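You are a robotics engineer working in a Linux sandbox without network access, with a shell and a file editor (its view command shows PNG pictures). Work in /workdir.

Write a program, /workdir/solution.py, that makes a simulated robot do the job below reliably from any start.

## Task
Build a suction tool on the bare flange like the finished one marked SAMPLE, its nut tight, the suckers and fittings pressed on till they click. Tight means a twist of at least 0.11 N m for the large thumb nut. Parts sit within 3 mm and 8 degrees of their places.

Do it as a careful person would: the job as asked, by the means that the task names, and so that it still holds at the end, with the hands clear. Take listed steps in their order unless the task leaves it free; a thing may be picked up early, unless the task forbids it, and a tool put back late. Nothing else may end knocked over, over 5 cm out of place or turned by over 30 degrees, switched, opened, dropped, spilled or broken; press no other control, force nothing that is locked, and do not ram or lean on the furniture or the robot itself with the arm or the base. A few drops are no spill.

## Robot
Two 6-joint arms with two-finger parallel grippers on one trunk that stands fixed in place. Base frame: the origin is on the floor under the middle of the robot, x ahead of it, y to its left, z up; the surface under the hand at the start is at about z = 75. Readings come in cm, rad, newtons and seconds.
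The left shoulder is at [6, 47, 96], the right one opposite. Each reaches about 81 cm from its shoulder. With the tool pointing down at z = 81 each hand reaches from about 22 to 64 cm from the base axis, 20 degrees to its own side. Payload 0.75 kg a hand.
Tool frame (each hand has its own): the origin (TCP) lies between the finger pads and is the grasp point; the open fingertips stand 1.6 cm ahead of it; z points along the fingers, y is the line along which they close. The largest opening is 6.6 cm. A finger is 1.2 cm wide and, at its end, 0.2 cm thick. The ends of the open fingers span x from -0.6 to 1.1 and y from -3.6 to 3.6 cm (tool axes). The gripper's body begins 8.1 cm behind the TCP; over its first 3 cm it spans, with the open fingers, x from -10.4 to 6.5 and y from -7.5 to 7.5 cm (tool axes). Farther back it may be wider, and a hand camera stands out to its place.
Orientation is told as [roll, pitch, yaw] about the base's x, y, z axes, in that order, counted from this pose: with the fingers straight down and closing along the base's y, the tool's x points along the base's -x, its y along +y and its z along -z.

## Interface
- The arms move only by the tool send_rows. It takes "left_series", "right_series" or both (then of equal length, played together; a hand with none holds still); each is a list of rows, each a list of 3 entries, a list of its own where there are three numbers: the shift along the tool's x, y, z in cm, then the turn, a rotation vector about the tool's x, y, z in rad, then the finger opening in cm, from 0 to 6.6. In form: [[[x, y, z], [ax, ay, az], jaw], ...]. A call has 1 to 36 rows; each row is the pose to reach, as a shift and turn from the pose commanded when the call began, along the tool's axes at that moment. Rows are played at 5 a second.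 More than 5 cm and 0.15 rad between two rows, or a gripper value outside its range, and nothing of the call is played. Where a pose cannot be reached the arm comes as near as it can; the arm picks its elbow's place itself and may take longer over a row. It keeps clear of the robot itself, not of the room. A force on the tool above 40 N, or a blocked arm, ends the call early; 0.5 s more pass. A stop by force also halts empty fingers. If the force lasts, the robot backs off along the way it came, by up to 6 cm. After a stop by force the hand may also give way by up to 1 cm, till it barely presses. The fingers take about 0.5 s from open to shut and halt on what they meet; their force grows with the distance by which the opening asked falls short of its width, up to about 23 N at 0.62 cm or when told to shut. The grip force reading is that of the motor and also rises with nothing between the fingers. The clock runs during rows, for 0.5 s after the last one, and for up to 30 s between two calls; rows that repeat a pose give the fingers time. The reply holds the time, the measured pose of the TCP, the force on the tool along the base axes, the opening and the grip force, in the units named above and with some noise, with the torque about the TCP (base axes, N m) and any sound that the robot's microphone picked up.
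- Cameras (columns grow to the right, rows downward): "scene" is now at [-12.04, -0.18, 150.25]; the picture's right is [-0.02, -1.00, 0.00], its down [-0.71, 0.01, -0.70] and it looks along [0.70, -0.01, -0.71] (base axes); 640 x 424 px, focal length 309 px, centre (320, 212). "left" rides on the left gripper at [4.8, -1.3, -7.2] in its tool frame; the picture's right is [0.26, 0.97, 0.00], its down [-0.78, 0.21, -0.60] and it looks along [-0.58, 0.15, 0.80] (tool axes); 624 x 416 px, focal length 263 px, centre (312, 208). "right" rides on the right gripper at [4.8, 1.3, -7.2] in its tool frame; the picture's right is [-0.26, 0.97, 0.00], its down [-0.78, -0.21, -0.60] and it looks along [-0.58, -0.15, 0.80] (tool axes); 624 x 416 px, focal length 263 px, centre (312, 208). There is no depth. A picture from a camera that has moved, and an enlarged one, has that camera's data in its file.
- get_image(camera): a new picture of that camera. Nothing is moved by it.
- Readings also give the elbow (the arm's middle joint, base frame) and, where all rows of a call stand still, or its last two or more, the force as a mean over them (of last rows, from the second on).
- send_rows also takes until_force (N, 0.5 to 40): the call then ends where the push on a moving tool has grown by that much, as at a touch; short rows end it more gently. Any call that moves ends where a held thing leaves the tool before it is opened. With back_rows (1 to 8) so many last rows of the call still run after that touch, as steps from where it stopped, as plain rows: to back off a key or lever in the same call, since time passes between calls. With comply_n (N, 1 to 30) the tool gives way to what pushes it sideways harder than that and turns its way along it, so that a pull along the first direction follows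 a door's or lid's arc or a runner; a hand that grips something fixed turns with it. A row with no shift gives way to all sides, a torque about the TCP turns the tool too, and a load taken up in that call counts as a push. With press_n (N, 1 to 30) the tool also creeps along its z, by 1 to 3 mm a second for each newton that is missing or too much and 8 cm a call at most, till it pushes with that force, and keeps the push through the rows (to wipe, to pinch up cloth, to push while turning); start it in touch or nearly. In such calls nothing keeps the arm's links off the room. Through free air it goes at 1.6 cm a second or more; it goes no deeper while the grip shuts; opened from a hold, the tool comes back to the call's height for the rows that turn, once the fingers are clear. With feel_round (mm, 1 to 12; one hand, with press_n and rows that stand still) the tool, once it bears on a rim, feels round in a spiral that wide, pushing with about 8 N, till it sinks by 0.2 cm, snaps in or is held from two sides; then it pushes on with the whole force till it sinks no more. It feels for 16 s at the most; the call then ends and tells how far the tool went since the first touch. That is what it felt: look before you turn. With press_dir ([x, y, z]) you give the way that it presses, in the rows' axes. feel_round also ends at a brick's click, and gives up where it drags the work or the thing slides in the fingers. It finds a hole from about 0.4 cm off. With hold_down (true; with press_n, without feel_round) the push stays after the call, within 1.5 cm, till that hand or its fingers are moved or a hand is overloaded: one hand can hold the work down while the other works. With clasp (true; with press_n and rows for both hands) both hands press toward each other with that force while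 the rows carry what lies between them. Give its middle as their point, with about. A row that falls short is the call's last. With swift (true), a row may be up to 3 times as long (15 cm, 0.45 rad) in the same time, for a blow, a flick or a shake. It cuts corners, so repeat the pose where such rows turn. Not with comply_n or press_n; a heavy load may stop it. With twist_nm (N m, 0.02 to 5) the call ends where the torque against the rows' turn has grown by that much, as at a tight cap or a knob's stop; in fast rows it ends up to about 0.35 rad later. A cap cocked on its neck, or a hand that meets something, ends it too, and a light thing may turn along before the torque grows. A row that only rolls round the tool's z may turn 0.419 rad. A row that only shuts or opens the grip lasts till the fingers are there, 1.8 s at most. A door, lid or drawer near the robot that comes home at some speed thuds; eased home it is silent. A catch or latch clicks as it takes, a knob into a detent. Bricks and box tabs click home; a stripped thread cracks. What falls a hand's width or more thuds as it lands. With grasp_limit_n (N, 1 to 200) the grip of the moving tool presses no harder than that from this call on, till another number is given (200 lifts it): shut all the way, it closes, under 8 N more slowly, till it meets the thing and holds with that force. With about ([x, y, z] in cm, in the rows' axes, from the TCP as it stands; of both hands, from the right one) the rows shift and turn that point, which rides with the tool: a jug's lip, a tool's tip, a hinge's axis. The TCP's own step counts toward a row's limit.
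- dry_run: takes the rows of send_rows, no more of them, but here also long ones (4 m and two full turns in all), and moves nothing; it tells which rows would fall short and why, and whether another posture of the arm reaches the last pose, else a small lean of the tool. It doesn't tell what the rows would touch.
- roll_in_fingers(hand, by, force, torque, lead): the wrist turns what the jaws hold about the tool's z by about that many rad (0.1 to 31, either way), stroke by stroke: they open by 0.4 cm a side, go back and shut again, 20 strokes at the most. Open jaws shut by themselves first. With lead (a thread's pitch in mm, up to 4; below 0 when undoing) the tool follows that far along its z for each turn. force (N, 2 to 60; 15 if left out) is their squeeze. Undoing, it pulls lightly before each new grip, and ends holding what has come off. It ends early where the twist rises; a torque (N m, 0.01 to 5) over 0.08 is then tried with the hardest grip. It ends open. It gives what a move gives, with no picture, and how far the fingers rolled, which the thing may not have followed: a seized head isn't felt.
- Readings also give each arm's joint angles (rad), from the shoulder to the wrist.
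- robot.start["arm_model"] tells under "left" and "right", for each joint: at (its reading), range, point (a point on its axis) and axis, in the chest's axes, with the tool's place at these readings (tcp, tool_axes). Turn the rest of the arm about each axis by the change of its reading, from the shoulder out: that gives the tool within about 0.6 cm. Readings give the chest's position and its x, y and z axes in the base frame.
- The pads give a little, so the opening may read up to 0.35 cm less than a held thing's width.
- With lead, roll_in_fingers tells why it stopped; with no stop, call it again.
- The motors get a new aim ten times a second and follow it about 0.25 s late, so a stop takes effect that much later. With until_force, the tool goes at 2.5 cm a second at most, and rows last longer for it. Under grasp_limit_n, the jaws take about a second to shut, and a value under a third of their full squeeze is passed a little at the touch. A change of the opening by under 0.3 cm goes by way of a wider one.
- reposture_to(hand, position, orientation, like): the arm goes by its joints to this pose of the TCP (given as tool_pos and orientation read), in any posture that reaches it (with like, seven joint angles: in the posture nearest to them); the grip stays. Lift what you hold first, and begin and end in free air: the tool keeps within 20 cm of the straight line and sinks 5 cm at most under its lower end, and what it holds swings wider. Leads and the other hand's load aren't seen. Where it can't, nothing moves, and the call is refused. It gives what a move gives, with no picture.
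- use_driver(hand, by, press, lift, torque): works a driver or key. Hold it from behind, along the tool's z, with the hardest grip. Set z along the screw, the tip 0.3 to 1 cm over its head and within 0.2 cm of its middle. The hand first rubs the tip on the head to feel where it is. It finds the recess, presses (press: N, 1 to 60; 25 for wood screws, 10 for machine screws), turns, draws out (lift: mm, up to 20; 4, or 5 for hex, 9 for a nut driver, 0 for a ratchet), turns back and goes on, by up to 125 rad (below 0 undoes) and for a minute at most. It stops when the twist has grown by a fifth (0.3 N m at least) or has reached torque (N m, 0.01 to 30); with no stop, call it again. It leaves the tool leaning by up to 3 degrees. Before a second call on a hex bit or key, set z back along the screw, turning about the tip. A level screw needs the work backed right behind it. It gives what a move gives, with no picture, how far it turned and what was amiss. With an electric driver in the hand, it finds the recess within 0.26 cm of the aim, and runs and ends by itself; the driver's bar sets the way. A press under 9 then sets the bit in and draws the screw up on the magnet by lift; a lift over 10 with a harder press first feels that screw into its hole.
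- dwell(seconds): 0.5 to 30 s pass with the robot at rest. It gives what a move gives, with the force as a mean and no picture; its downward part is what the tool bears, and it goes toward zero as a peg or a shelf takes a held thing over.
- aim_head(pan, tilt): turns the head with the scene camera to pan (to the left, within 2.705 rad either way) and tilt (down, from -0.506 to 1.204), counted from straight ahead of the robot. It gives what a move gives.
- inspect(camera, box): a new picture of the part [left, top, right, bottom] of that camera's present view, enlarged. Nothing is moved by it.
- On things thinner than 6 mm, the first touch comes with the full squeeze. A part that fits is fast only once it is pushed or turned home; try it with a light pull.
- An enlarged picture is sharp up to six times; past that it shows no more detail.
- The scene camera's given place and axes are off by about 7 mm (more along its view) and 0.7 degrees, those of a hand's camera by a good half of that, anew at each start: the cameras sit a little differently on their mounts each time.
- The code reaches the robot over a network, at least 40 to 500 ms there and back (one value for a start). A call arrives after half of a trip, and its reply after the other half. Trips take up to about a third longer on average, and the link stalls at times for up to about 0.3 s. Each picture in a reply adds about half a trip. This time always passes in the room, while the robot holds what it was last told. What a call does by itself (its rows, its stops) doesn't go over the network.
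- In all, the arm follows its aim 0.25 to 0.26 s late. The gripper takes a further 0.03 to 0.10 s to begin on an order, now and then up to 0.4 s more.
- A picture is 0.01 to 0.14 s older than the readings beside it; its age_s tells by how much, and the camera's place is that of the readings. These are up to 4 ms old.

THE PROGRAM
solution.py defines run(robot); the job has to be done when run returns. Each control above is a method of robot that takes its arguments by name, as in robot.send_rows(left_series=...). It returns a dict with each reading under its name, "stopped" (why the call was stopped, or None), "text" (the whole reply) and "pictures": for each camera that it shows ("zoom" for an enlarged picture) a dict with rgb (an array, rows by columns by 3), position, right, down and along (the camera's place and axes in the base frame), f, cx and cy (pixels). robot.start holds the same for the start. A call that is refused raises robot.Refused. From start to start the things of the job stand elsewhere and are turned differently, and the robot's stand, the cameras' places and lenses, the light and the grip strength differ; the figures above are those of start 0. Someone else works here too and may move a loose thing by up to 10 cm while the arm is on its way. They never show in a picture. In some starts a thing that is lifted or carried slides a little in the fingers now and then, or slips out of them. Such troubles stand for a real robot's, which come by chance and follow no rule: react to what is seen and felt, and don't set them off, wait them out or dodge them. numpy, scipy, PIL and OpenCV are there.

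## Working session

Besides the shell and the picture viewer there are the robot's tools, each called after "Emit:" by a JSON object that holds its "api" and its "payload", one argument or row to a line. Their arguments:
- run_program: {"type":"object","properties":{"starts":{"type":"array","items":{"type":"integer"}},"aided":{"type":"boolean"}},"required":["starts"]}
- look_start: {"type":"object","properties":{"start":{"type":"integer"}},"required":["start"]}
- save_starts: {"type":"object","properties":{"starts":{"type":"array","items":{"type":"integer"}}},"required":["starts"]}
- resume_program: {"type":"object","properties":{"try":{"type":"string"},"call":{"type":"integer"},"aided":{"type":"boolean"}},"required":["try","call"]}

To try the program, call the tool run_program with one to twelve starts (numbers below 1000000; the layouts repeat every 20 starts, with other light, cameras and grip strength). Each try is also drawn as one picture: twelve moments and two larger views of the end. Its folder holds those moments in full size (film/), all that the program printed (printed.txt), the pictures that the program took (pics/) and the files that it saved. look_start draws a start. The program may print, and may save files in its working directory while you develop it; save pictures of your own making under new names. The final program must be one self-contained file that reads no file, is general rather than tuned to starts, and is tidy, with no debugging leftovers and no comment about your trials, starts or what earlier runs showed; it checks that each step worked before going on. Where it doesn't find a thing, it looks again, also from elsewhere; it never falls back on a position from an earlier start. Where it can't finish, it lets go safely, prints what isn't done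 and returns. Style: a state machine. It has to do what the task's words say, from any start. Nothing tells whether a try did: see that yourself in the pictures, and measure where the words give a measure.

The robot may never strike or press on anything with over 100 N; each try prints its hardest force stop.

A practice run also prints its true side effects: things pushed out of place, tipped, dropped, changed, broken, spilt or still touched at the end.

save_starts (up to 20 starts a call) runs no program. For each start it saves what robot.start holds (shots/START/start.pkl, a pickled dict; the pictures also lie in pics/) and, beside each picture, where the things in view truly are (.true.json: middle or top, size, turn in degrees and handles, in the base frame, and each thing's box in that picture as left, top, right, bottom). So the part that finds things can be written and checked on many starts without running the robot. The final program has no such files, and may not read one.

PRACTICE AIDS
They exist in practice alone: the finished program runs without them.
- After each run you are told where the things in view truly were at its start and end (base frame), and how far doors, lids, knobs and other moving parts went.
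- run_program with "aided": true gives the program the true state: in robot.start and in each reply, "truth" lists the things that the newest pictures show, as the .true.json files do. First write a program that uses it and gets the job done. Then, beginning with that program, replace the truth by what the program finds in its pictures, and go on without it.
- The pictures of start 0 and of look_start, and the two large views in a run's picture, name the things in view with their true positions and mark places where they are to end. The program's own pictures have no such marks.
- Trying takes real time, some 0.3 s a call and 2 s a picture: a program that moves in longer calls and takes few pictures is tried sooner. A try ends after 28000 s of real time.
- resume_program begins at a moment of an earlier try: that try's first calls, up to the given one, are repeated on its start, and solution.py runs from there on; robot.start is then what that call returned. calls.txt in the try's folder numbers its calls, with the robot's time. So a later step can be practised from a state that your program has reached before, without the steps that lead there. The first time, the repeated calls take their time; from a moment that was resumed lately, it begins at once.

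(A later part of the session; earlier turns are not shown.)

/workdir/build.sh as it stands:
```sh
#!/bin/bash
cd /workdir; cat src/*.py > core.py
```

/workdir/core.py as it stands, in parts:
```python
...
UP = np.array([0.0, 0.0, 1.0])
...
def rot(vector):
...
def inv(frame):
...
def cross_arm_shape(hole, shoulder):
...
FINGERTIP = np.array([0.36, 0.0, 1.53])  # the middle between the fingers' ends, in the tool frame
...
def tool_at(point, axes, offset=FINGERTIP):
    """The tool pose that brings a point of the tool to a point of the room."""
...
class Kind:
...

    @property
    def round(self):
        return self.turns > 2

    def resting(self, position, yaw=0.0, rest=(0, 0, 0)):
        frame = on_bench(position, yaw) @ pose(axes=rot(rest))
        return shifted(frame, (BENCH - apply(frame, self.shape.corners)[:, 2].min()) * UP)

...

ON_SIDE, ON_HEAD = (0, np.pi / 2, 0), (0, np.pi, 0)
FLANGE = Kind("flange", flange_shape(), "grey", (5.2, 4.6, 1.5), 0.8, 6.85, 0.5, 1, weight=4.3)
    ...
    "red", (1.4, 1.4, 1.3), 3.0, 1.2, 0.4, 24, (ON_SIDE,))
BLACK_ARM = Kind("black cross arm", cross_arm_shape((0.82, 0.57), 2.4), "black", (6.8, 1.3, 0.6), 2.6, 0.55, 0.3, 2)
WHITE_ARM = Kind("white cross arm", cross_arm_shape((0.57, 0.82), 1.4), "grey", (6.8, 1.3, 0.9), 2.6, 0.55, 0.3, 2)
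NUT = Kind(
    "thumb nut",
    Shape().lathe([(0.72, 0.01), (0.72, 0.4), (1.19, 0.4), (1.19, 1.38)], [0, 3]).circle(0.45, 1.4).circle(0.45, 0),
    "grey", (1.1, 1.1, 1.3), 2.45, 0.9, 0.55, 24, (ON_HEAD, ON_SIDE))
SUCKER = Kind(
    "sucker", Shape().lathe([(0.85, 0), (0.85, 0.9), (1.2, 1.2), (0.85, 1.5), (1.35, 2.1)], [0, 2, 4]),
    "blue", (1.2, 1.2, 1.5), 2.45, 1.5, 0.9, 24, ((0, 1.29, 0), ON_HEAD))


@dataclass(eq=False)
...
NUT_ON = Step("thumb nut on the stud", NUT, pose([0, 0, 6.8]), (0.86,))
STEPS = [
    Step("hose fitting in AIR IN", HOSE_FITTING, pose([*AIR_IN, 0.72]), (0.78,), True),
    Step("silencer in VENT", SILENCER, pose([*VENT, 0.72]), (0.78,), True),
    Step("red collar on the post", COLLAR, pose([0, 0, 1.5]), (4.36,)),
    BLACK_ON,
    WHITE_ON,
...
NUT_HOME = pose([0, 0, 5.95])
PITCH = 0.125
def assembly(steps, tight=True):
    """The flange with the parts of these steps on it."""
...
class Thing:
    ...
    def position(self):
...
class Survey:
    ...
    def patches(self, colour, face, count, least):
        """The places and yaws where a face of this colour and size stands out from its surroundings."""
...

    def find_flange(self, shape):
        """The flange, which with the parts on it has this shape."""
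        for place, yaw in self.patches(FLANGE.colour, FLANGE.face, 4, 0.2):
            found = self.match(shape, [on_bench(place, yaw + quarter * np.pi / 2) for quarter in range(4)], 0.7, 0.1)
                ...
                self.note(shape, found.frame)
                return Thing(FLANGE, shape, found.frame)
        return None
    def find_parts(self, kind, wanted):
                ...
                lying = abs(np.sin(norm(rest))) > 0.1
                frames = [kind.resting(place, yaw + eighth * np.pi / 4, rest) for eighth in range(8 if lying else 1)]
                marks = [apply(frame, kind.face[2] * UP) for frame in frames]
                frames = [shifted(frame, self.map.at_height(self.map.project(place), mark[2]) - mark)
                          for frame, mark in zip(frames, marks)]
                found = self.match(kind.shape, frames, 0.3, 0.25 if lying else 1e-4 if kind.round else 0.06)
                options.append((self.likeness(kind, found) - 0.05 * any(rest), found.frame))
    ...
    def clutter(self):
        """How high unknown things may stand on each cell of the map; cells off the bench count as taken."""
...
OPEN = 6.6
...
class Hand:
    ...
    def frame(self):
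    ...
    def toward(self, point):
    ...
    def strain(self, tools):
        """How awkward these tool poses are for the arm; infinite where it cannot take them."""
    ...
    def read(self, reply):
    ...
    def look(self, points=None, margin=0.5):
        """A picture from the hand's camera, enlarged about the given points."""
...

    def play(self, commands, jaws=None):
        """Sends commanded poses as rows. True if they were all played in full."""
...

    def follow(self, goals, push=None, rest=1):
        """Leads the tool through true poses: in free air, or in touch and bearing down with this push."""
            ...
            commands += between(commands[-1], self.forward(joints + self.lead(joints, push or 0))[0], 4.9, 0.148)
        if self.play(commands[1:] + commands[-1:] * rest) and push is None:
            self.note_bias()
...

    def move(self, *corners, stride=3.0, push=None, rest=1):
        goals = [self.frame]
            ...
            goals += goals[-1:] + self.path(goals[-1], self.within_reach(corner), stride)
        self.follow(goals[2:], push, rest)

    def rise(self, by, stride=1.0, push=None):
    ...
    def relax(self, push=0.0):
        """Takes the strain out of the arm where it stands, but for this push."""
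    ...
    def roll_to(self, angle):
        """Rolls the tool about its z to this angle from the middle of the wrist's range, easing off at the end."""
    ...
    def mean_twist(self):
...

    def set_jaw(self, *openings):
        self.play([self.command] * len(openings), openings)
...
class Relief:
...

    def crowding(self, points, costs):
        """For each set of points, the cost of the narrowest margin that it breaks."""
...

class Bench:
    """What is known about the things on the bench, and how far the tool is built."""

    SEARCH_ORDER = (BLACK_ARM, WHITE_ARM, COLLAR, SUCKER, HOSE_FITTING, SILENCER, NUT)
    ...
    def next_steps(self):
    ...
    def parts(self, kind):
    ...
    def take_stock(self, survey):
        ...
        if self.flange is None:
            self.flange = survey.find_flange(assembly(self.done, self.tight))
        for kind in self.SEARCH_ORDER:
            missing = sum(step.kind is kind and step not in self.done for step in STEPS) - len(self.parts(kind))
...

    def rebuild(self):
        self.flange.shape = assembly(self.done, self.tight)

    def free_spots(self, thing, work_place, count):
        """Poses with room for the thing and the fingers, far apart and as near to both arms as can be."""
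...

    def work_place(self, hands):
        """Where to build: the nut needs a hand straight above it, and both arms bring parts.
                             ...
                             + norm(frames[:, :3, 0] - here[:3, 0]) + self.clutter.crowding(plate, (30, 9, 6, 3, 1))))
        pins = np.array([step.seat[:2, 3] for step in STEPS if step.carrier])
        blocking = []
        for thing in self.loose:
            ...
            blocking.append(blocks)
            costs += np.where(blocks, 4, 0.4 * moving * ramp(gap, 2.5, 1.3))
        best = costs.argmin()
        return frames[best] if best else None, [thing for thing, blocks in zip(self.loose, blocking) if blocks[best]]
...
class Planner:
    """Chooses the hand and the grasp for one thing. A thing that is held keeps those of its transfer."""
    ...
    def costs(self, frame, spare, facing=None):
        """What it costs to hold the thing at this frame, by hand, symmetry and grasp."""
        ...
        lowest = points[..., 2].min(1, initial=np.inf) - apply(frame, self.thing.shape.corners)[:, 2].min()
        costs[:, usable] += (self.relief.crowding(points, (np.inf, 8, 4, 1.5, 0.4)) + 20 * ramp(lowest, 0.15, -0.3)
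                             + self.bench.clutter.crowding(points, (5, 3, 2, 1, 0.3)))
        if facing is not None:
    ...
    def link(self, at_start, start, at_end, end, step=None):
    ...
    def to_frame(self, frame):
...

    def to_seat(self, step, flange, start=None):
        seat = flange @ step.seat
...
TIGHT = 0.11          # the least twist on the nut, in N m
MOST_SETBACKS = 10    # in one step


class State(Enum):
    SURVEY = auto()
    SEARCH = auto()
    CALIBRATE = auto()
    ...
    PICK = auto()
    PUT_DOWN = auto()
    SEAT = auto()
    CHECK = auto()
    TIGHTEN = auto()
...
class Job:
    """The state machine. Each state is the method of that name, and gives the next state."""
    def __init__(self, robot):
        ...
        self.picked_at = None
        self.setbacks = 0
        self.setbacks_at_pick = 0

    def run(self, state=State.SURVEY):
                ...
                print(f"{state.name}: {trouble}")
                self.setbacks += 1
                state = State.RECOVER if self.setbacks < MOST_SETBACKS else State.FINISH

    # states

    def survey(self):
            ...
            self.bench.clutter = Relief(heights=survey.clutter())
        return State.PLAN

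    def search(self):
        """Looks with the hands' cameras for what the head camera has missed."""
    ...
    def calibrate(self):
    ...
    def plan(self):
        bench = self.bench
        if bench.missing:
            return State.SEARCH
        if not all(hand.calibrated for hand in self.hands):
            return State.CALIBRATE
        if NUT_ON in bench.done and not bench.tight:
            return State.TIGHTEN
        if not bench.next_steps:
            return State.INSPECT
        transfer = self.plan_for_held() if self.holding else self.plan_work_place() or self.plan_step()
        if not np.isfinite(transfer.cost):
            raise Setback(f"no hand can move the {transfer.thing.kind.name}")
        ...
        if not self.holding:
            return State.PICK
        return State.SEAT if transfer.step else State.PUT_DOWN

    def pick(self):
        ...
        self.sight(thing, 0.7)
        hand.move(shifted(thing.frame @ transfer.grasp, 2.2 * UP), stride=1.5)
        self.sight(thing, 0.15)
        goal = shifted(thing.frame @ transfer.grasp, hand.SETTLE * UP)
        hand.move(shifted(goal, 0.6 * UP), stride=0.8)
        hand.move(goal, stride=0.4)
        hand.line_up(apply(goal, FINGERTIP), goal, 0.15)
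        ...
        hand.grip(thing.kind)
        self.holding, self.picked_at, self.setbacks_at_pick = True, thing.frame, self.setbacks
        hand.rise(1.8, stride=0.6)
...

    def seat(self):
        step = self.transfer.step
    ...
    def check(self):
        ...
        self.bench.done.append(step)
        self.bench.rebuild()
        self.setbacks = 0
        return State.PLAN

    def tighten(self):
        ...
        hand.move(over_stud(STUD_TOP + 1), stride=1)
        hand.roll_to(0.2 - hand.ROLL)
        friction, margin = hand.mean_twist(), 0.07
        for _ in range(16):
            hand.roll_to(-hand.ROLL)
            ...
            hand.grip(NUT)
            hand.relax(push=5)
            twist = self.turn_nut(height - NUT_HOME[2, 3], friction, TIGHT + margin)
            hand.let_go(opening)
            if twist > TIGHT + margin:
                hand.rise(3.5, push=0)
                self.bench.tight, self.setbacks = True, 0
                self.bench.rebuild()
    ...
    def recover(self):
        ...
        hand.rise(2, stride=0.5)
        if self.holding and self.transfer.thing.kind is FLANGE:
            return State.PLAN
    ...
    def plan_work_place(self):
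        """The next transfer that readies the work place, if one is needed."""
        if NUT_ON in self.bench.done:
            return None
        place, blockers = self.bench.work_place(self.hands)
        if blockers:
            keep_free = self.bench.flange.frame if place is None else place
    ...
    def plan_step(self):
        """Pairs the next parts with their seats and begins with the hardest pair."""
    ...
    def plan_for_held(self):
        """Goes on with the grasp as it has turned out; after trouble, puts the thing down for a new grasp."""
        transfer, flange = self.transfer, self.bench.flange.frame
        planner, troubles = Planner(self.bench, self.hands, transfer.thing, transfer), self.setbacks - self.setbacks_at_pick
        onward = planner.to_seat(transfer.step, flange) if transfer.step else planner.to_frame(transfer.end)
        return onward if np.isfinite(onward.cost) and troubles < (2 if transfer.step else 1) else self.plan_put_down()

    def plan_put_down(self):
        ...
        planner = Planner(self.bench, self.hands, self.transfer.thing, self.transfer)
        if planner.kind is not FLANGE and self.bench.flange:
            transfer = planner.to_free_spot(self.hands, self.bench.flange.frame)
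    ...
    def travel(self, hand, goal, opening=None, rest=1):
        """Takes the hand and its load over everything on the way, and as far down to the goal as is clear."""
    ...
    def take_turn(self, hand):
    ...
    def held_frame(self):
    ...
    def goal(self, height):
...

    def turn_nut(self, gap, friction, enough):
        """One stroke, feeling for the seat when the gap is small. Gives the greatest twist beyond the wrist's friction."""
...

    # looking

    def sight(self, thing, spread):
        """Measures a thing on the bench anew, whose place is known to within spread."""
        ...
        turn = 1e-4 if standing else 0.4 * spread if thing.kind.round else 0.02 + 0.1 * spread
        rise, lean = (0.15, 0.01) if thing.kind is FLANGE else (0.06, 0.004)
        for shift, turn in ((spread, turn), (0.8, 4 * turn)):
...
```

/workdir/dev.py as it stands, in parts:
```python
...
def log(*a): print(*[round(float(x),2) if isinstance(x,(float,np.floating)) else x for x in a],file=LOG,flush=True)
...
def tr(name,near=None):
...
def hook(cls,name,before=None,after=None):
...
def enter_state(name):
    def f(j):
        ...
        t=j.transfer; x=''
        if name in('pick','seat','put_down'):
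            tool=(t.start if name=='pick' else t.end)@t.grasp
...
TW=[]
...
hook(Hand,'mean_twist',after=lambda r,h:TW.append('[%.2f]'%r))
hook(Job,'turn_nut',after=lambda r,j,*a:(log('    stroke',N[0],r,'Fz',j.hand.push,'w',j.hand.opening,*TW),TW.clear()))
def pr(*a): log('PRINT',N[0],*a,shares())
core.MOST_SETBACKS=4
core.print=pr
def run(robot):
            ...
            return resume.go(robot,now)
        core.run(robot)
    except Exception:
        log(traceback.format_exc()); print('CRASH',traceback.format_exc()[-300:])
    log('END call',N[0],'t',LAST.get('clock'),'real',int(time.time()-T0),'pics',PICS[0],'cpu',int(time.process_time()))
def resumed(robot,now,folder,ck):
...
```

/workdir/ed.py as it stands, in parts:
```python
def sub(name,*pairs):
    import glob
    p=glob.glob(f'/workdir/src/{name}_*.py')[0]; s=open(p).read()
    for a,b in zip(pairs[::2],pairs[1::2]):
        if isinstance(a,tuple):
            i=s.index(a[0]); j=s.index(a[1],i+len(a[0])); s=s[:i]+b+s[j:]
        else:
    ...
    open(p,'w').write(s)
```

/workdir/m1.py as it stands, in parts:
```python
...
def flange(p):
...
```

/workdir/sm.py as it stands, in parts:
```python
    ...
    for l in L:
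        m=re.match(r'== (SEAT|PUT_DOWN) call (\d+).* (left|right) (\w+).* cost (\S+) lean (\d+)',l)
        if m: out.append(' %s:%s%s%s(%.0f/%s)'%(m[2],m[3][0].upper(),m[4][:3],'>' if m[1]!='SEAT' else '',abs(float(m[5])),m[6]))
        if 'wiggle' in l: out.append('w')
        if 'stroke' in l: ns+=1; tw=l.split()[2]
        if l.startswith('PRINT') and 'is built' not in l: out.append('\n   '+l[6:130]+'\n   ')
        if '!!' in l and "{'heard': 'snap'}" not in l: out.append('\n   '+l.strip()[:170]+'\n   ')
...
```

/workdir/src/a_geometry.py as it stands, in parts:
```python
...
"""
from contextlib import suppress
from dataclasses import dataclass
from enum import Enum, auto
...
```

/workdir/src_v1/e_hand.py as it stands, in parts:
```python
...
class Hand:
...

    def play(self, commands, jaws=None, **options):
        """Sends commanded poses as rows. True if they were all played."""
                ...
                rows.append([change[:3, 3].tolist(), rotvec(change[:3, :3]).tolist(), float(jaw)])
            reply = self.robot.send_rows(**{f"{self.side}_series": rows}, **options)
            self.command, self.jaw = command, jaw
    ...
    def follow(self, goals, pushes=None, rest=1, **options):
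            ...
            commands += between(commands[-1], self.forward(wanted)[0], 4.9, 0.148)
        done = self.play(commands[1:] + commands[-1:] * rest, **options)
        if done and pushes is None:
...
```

View /workdir/v/n1.png

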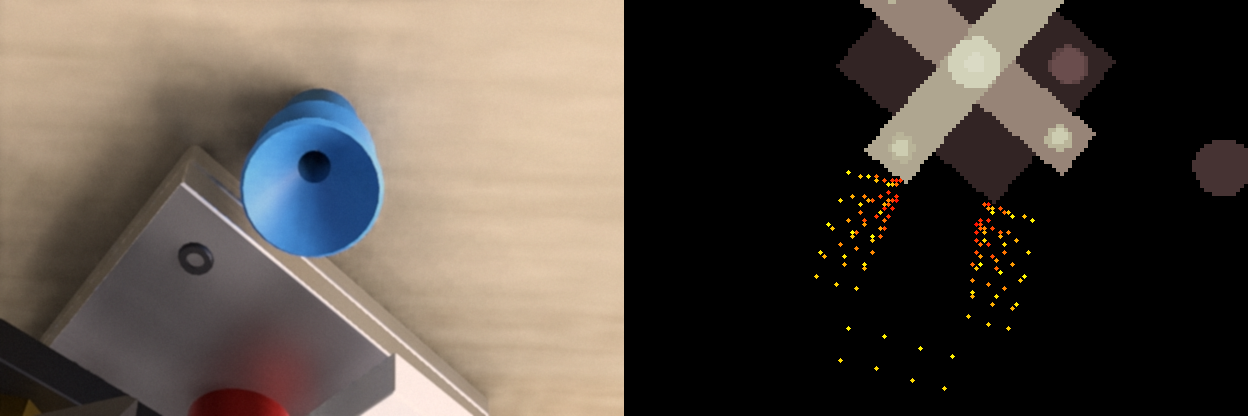

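```bash
cd /workdir && python - <<'E'
from ed import sub
sub('b',('BLACK_ARM = Kind(','NUT = Kind('),'''BLACK_ARM = Kind(
    "black cross arm", cross_arm_shape((0.82, 0.57), 2.4),
    "black", (6.8, 1.3, 0.6), 2.6, 0.55, 0.3, 2, ((2.03, 0, 0), ON_EDGE))
WHITE_ARM = Kind(
    "white cross arm", cross_arm_shape((0.57, 0.82), 1.4),
    "grey", (6.8, 1.3, 0.9), 2.6, 0.55, 0.3, 2, ((2.31, 0, 0), ON_EDGE))
''',
'ON_SIDE, ON_HEAD = (0, np.pi / 2, 0), (0, np.pi, 0)','ON_EDGE, ON_SIDE, ON_HEAD = (np.pi / 2, 0, 0), (0, np.pi / 2, 0), (0, np.pi, 0)',
'''2.45, 1.5, 0.9, 24, ((0, 1.29, 0), ON_HEAD))
''','''2.45, 1.5, 0.9, 24, ((0, 1.29, 0), ON_HEAD))
FLANGE_WITH_NUT = replace(FLANGE, width=NUT.width, weight=5.5)
''')
sub('a','import dataclass','import dataclass, replace')
sub('d','''                frames = [kind.resting(place, yaw + eighth * np.pi / 4, rest) for eighth in range(8 if lying else 1)]
''','''                ways = 1 if not lying else 8 if kind.round else 2
                frames = [kind.resting(place, yaw + way * 2 * np.pi / ways, rest) for way in range(ways)]
''','0.25 if lying else 1e-4 if kind.round else 0.06','0.06 if not kind.round else 0.25 if lying else 1e-4')
sub('e','    def play(self, commands, jaws=None):','    def play(self, commands, jaws=None, **options):','rows})','rows}, **options)',
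'def follow(self, goals, push=None, rest=1):','def follow(self, goals, push=None, rest=1, **options):','commands[-1:] * rest)','commands[-1:] * rest, **options)',
'def move(self, *corners, stride=3.0, push=None, rest=1):','def move(self, *corners, stride=3.0, **options):','self.follow(goals[2:], push, rest)','self.follow(goals[2:], **options)')
sub('f',('    def crowding(','\n\nclass Bench'),'''    def crowding(self, points, costs, steep=0.0):
        """For each set of points, the cost of the narrowest margin that it breaks; more beside something steep."""
        overlap = self.overlap(points)
        return np.where(overlap > -0.5 * np.array(self.MARGINS), costs * (1 + steep * (overlap > 1)), 0).max(-1)
''',
'(np.inf, 8, 4, 1.5, 0.4)) + 20 * ramp(lowest, 0.15, -0.3)\n                             + self.bench.clutter.crowding(points, (5, 3, 2, 1, 0.3)))',
'(np.inf, 7, 3.5, 1.0, 0.2), steep=2)\n                             + self.bench.clutter.crowding(points, (5, 3, 2, 1, 0.3)) + 20 * ramp(lowest, 0.15, -0.3))',
'''            self.flange = survey.find_flange(assembly(self.done, self.tight))
''','''            self.flange = survey.find_flange(self.flange_kind, assembly(self.done, self.tight))
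''',
'''    def rebuild(self):
        self.flange.shape = assembly(self.done, self.tight)
''','''    @property
    def flange_kind(self):
        return FLANGE_WITH_NUT if self.tight else FLANGE

    def rebuild(self):
        self.flange.kind, self.flange.shape = self.flange_kind, assembly(self.done, self.tight)
''',
('    def work_place(self, hands):','        here = '),'''    def work_place(self, hands, hemmed):
        """Where to build: upright under both hands, and away from parts that the flange now hems in.

        Gives the flange's pose there (None to leave it where it is) and the parts that are in the way.
        """
''',
'''        pins = np.array([step.seat[:2, 3] for step in STEPS if step.carrier])
''','''        pins = np.array([(rot(drift * UP) @ step.seat[:3, 3])[:2] for step in STEPS if step.carrier for drift in (0, -0.3)])
''',
'''            costs += np.where(blocks, 4, 0.4 * moving * ramp(gap, 2.5, 1.3))
''','''            costs += np.where(blocks, 4, 0.4 * moving * ramp(gap, 2.5, 1.3)) + 60 * (thing in hemmed) * ramp(gap, 5, 3)
''',
'    def to_seat(self, step','''    def to_tip_back(self):
        """A stroke of the shut fingers against the raised edge of a fallen cross arm, from the side of its pins."""
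        middle, pins = levelled(self.thing.frame), level(bearing(self.thing.frame[:3, 2]))
        start, end = (shifted(middle, 1.2 * UP + aside * pins) for aside in (3.0, -1.2))
        return self.link(self.costs(start, -self.kind.width), start, self.costs(end, -self.kind.width), end)

    def to_seat(self, step''')
sub('d','def find_flange(self, shape):','def find_flange(self, kind, shape):','self.patches(FLANGE.colour, FLANGE.face, 4, 0.2)','self.patches(kind.colour, kind.face, 4, 0.2)','Thing(FLANGE, shape, found.frame)','Thing(kind, shape, found.frame)')
sub('g','    PUT_DOWN = auto()\n','    PUT_DOWN = auto()\n    TIP_BACK = auto()\n',
'''        transfer = self.plan_for_held() if self.holding else self.plan_work_place() or self.plan_step()
''','''        fallen = [thing for thing in bench.loose if not thing.kind.round and tilt(thing.frame) > 1]
        if self.holding:
            transfer = self.plan_for_held()
        elif fallen:
            transfer = Planner(bench, self.hands, fallen[0]).to_tip_back()
        else:
            transfer = self.plan_work_place() or self.plan_step()
''',
'''            return State.PICK
''','''            return State.TIP_BACK if fallen else State.PICK
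''',
'2.2 * UP), stride=1.5)','2.2 * UP), stride=1.5, until_force=BUMP)',
'''        hand.move(shifted(goal, 0.6 * UP), stride=0.8)
        hand.move(goal, stride=0.4)''','''        hand.move(shifted(goal, 0.6 * UP), stride=0.8, until_force=BUMP)
        hand.move(goal, stride=0.4)''',
'MOST_SETBACKS = 10','BUMP = 22             # the force, in N, that ends a move through what should be free air\nMOST_SETBACKS = 10',
'    def seat(self):','''    def tip_back(self):
        transfer, thing = self.transfer, self.transfer.thing
        hand, planned = self.take_turn(transfer.hand), thing.frame
        self.travel(hand, shifted(transfer.start @ transfer.grasp, 4 * UP), OPEN)
        self.sight(thing, 0.7)
        start, end = (thing.frame @ inv(planned) @ frame @ transfer.grasp for frame in (transfer.start, transfer.end))
        hand.set_jaw(0.2)
        hand.move(shifted(start, 2 * UP), start, stride=0.5, until_force=BUMP)
        hand.move(end, stride=0.4, until_force=BUMP)
        hand.rise(3)
        self.setbacks += 1
        return State.SURVEY

    def seat(self):''',
('        hand.roll_to(0.2 - hand.ROLL)','        for _ in range(16):'),'''        friction, margin = hand.wrist_friction(), 0.05
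''',
'''            hand.relax(push=5)
            twist = self.turn_nut(height - NUT_HOME[2, 3], friction, TIGHT + margin)
''','''            seated = self.run_nut_down(height - NUT_HOME[2, 3], friction)
            twist = self.nip_nut(friction, TIGHT + margin) if seated else 0.0
''',
('    def turn_nut(','    # looking'),'''    def run_nut_down(self, gap, friction):
        """One stroke, which feels for the seat when the gap is small. True if the twist has begun to rise."""
        hand, near = self.hand, gap < 2.5 * PITCH
        hand.relax(push=5)
        while hand.rolled < hand.ROLL - 0.1:
            hand.roll_to(min(hand.rolled + 0.35, hand.ROLL) if near else hand.ROLL)
            if near and hand.twist - friction > 0.8 * TIGHT and hand.mean_twist() - friction > 0.85 * TIGHT:
                return True
        return False

    def nip_nut(self, friction, enough):
        """Turns on in small steps, pressing the flange to the bench. Gives the greatest twist on the nut."""
        hand, twists = self.hand, [0.0, 0.0]
        hand.relax(push=8)
        while len(twists) < 9 and max(twists[:-1]) < enough and hand.rolled < hand.ROLL + 0.1:
            hand.roll_to(hand.rolled + 0.11)
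            twists.append(hand.mean_twist() - friction)
        return max(twists)

''',
'self.holding and self.transfer.thing.kind is FLANGE','self.holding and self.transfer.thing is self.bench.flange',
'if planner.kind is not FLANGE and self.bench.flange:','if self.bench.flange not in (None, planner.thing):',
'if thing.kind is FLANGE else','if thing is self.bench.flange else',
('        if NUT_ON in self.bench.done:\n            return None','        if blockers:'),'''        bench = self.bench
        hemmed = [thing for thing in bench.parts(bench.next_steps[0].kind) if norm(thing.position - bench.flange.position) < 10
                  and Planner(bench, self.hands, thing).at_start.min() > 1.5 * Planner.DETOUR]
        if bench.tight and not hemmed:
            return None
        place, blockers = bench.work_place(self.hands, hemmed)
''',
'''                self.setbacks += 1
                state = State.RECOVER if self.setbacks < MOST_SETBACKS else State.FINISH
''','''                self.setbacks += 1
                state = State.RECOVER
            if self.setbacks > MOST_SETBACKS and state is State.PLAN or self.setbacks > MOST_SETBACKS + 2:
                self.setbacks, state = 0, State.FINISH
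''')
s=open('dev.py').read()
s=s.replace("hook(Job,'turn_nut',","hook(Job,'nip_nut',after=lambda r,j,*a:(log('    nip',N[0],r,'Fz',j.hand.push,'w',j.hand.opening,*TW),TW.clear()))\nhook(Job,'run_nut_down',").replace("in('pick','seat','put_down')","in('pick','seat','put_down','tip_back')")
open('dev.py','w').write(s)
s=open('sm.py').read()
s=s.replace("if 'stroke' in l: ns+=1; tw=l.split()[2]","if 'stroke' in l: ns+=1\n        if ' nip ' in l: tw+=' '+l.split()[2]").replace('ns=0','ns=0; tw=""').replace('SEAT|PUT_DOWN','SEAT|PUT_DOWN|TIP_BACK').replace("'>' if m[1]!='SEAT' else ''","dict(S='',P='>',T='^')[m[1][0]]")
open('sm.py','w').write(s)
sub('e','    def set_jaw(','''    def wrist_friction(self):
        """The twist that is read when the empty hand rolls on."""
        twists = []
        for angle in 0.1 * np.arange(4) - self.ROLL:
            self.roll_to(angle)
            twists.append(self.mean_twist())
        return np.mean(twists[1:])

    def set_jaw(''')
E
./build.sh; python t9.py | cut -c1-250 | head -20 | awk '{print}' | grep -E " [0-9]{2,}/| [5-9]/[0-9]+ |no hand"
```

```text
0 4s [45.8  4.5] Lwhi->[32.7 19.1] 6/0 Lfla->[38.  2.] 0/8 Rhos 2/15 Rsil -0/0 Rred 1/8 Lbla 1/0 Lwhi 1/0 Rthu 1/15 Rsuc 1/15 Lsuc -0/0 Lsuc -0/0 Rsuc -0/0 INSPECT
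1 4s [38.6 -0.3] Rhos -0/0 Rsil 0/8 Lred 1/8 Lbla->[29.9 24. ] 15/15 Lbla 2/8 Lwhi->[26.   7.3] 9/0 Lwhi 2/0 Rthu 0/8 Lsuc 1/15 Rsuc -0/8 Rsuc -0/0 Lsuc -0/0 INSPECT
2 3s [43.   8.6] Rwhi->[ 29.9 -14.2] 6/0 Lfla->[36.  0.] 0/8 Rhos 1/15 Lsil 0/8 Lred 1/0 Lbla 1/0 Rwhi 1/0 Rthu 0/8 Lsuc 1/8 Rsuc -0/0 Rsuc -0/0 Lsuc -0/0 INSPECT
3 3s [45.9 -9.7] Lthu->[26.   8.3] 6/0 Rfla->[35.  0.] 0/0 Rhos -0/0 Rsil 1/8 Rred 1/0 Lbla 1/0 Rwhi 1/0 Lthu 0/0 Lsuc 0/8 Lsuc -0/0 Rsuc -0/0 Lsuc -0/0 INSPECT
8 3s [44.5  0.3] Rsuc->[ 27.9 -10.3] 6/8 Lfla->[29.  2.] 1/15 Lhos -0/0 Rsil 1/15 Lred 1/8 Lbla 1/0 Rwhi 1/0 Rthu 0/0 Lsuc 0/0 Rsuc -0/0 Rsuc -0/0 Lsuc -0/0 INSPECT
9 3s [35.1  9.3] Rsuc->[ 33.7 -10.3] 5/0 Lfla->[34.  0.] 0/0 Lhos 1/15 Rsil -0/0 Lred 1/8 Lbla 6/8 Rwhi 1/0 Lthu 0/0 Lsuc 0/8 Rsuc -0/0 Lsuc -0/0 Lsuc -0/0 INSPECT
10 3s [46.1  6.5] Rwhi->[ 29.9 -23. ] 6/0 Lfla->[32. -3.] 0/8 Rhos 1/15 Rsil 0/8 Lred 1/8 Lbla 1/8 Rwhi 1/0 Lthu 0/8 Rsuc -0/0 Lsuc -0/0 Lsuc -0/0 Rsuc -0/0 INSPECT
11 2s [28.9  4.8] Rhos 1/15 Rsil 0/8 Lred 1/0 Lbla 1/0 Rwhi 5/8 Rthu 0/8 Rsuc 0/8 Lsuc 0/8 Lsuc 0/8 Rsuc -0/0 INSPECT
12 3s [44.2  2.7] Lfla->[37.  2.] 0/8 Rhos -0/0 Rsil 0/8 Lred 1/0 Lbla->[27.9 16.2] 10/8 Lbla 1/0 Rwhi 2/0 Lthu 0/0 Lsuc 0/8 Rsuc -0/8 Lsuc -0/8 Rsuc -0/0 INSPECT
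13 1s [48.7 -8.2] Rsuc->[ 27.  -12.2] 6/0 Lsuc->[33.7 14.2] 6/0 Rfla->[31.  3.] 0/8 Lhos 0/8 SEARCH
14 2s [34.8 15.4] Lfla->[28. -1.] 0/0 Rhos 0/8 Rsil -0/0 Lred 1/0 Lbla 1/0 Lwhi 8/15 Rthu 1/8 Lsuc 0/8 Lsuc 0/0 Lsuc -0/0 Lsuc -0/0 INSPECT
16 2s [50.8  0.7] Lfla->[31.  5.] 2/23 Rhos 2/15 Rsil 0/8 Lred 1/0 Lbla 5/0 Rwhi 2/0 Rthu 0/8 Rsuc 7/45 Rsuc 1/15 Lsuc -0/8 Rsuc -0/0 INSPECT
18 2s [45.9 -4.6] Rred->[ 39.5 -13.2] 6/0 Rfla->[34. -2.] 0/8 Rhos 0/8 Rsil 0/0 Rred 1/0 Lbla 2/8 Rwhi 1/0 Rthu 0/0 Rsuc 0/8 Lsuc -0/8 Lsuc -0/0 Rsuc -0/0 INSPECT
19 3s [42.4  9.9] Rsuc->[ 33.7 -19.1] 5/0 Lfla->[34.  1.] 0/0 Rhos 0/8 Lsil 0/8 Lred 1/0 Lbla 1/0 Rwhi 2/0 Rthu 0/8 Lsuc 0/8 Lsuc -0/0 Lsuc -0/0 Rsuc -0/0 INSPECT
```

```bash
cd /workdir && python - <<'E'
from ed import sub
sub('g',('MOST_SETBACKS = 10','\n\nclass State'),'PATIENCE = 120        # how many states one step may take\n',
('        self.setbacks = 0\n        self.setbacks_at_pick','    # states'),'''        self.setbacks = 0  # since the last pick

    def run(self, state=State.SURVEY):
        spent = Counter()
        while state is not State.END:
            stage = len(self.bench.done) + self.bench.tight
            spent[stage] += 1
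            if spent[stage] > PATIENCE:
                state = State.FINISH
            try:
                state = getattr(self, state.name.lower())()
            except (Setback, self.robot.Refused) as trouble:
                print(f"{state.name}: {trouble}")
                self.setbacks += 1
                spent[stage] += 5
                state = State.RECOVER

''',
'self.holding, self.picked_at, self.setbacks_at_pick = True, thing.frame, self.setbacks','self.holding, self.picked_at, self.setbacks = True, thing.frame, 0',
'''        hand.rise(3)
        self.setbacks += 1
''','''        hand.rise(3)
''','''                self.setbacks += 1
                return State.PLAN''','''                return State.PLAN''',
'''        self.bench.rebuild()
        self.setbacks = 0
''','''        self.bench.rebuild()
''','self.bench.tight, self.setbacks = True, 0','self.bench.tight = True',
'planner, troubles = Planner(self.bench, self.hands, transfer.thing, transfer), self.setbacks - self.setbacks_at_pick','planner = Planner(self.bench, self.hands, transfer.thing, transfer)',
'and troubles < (2','and self.setbacks < (2')
sub('a','from contextlib','from collections import Counter\nfrom contextlib')
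s=open('dev.py').read()
s=s.replace('core.MOST_SETBACKS=4','core.PATIENCE=60').replace("        core.run(robot)\n","""        n=int(os.getcwd().split('start')[-1])
        if n>=900000:
            import scen; scen.go(robot,n)
        else: core.run(robot)
""").replace("'cpu',int(time.process_time()))","'cpu',int(time.process_time()),'MB',__import__('resource').getrusage(0).ru_maxrss//1000)")
open('dev.py','w').write(s)
E
cat > scen.py <<'E'
"""dev only: drops the parts on purpose, then runs the job"""
from dev import *
def go(robot,n):
    rng=np.random.default_rng(n); j=Job(robot); j.survey()
    if j.bench.missing: j.search()
    j.calibrate(); j.calibrate()
    for t in sorted(j.bench.loose,key=lambda t:t.position[1]):
        try:
            p=Planner(j.bench,j.hands,t); spots=list(j.bench.free_spots(t,j.bench.flange.frame,3))
            j.transfer=min([p.to_frame(f) for f in spots if f[0,3]>29]+[p.to_frame(t.frame)],key=lambda x:x.cost)
            if j.transfer.cost>5: continue
            j.pick(); h=j.hand; j.travel(h,j.goal(rng.uniform(3,7)))
            f=h.frame; tip=apply(f,FINGERTIP); axis=level(h.toward(tip)) if t.kind.round else j.held_frame[:3,0]
            gs=[tool_at(tip,rot(axis*a)@f[:3,:3]) for a in rng.uniform(.2,.5)*rng.permutation([1,-1])]
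            g=min(gs,key=lambda g:float(h.strain(g))>1e3)
            if h.strain(g)<1e3: h.move(g)
            h.set_jaw(t.kind.width+1.5,t.kind.width+1.5,6); j.holding=False; h.look(); h.set_jaw(6); log('DROP',N[0],tr(t.kind.name,tip))
            t.frame=j.transfer.end
        except Setback as e: log('DROPFAIL',e); j.recover()
    j.run()
E
./build.sh; python -c "import scen"
```

```text
(no output)
```

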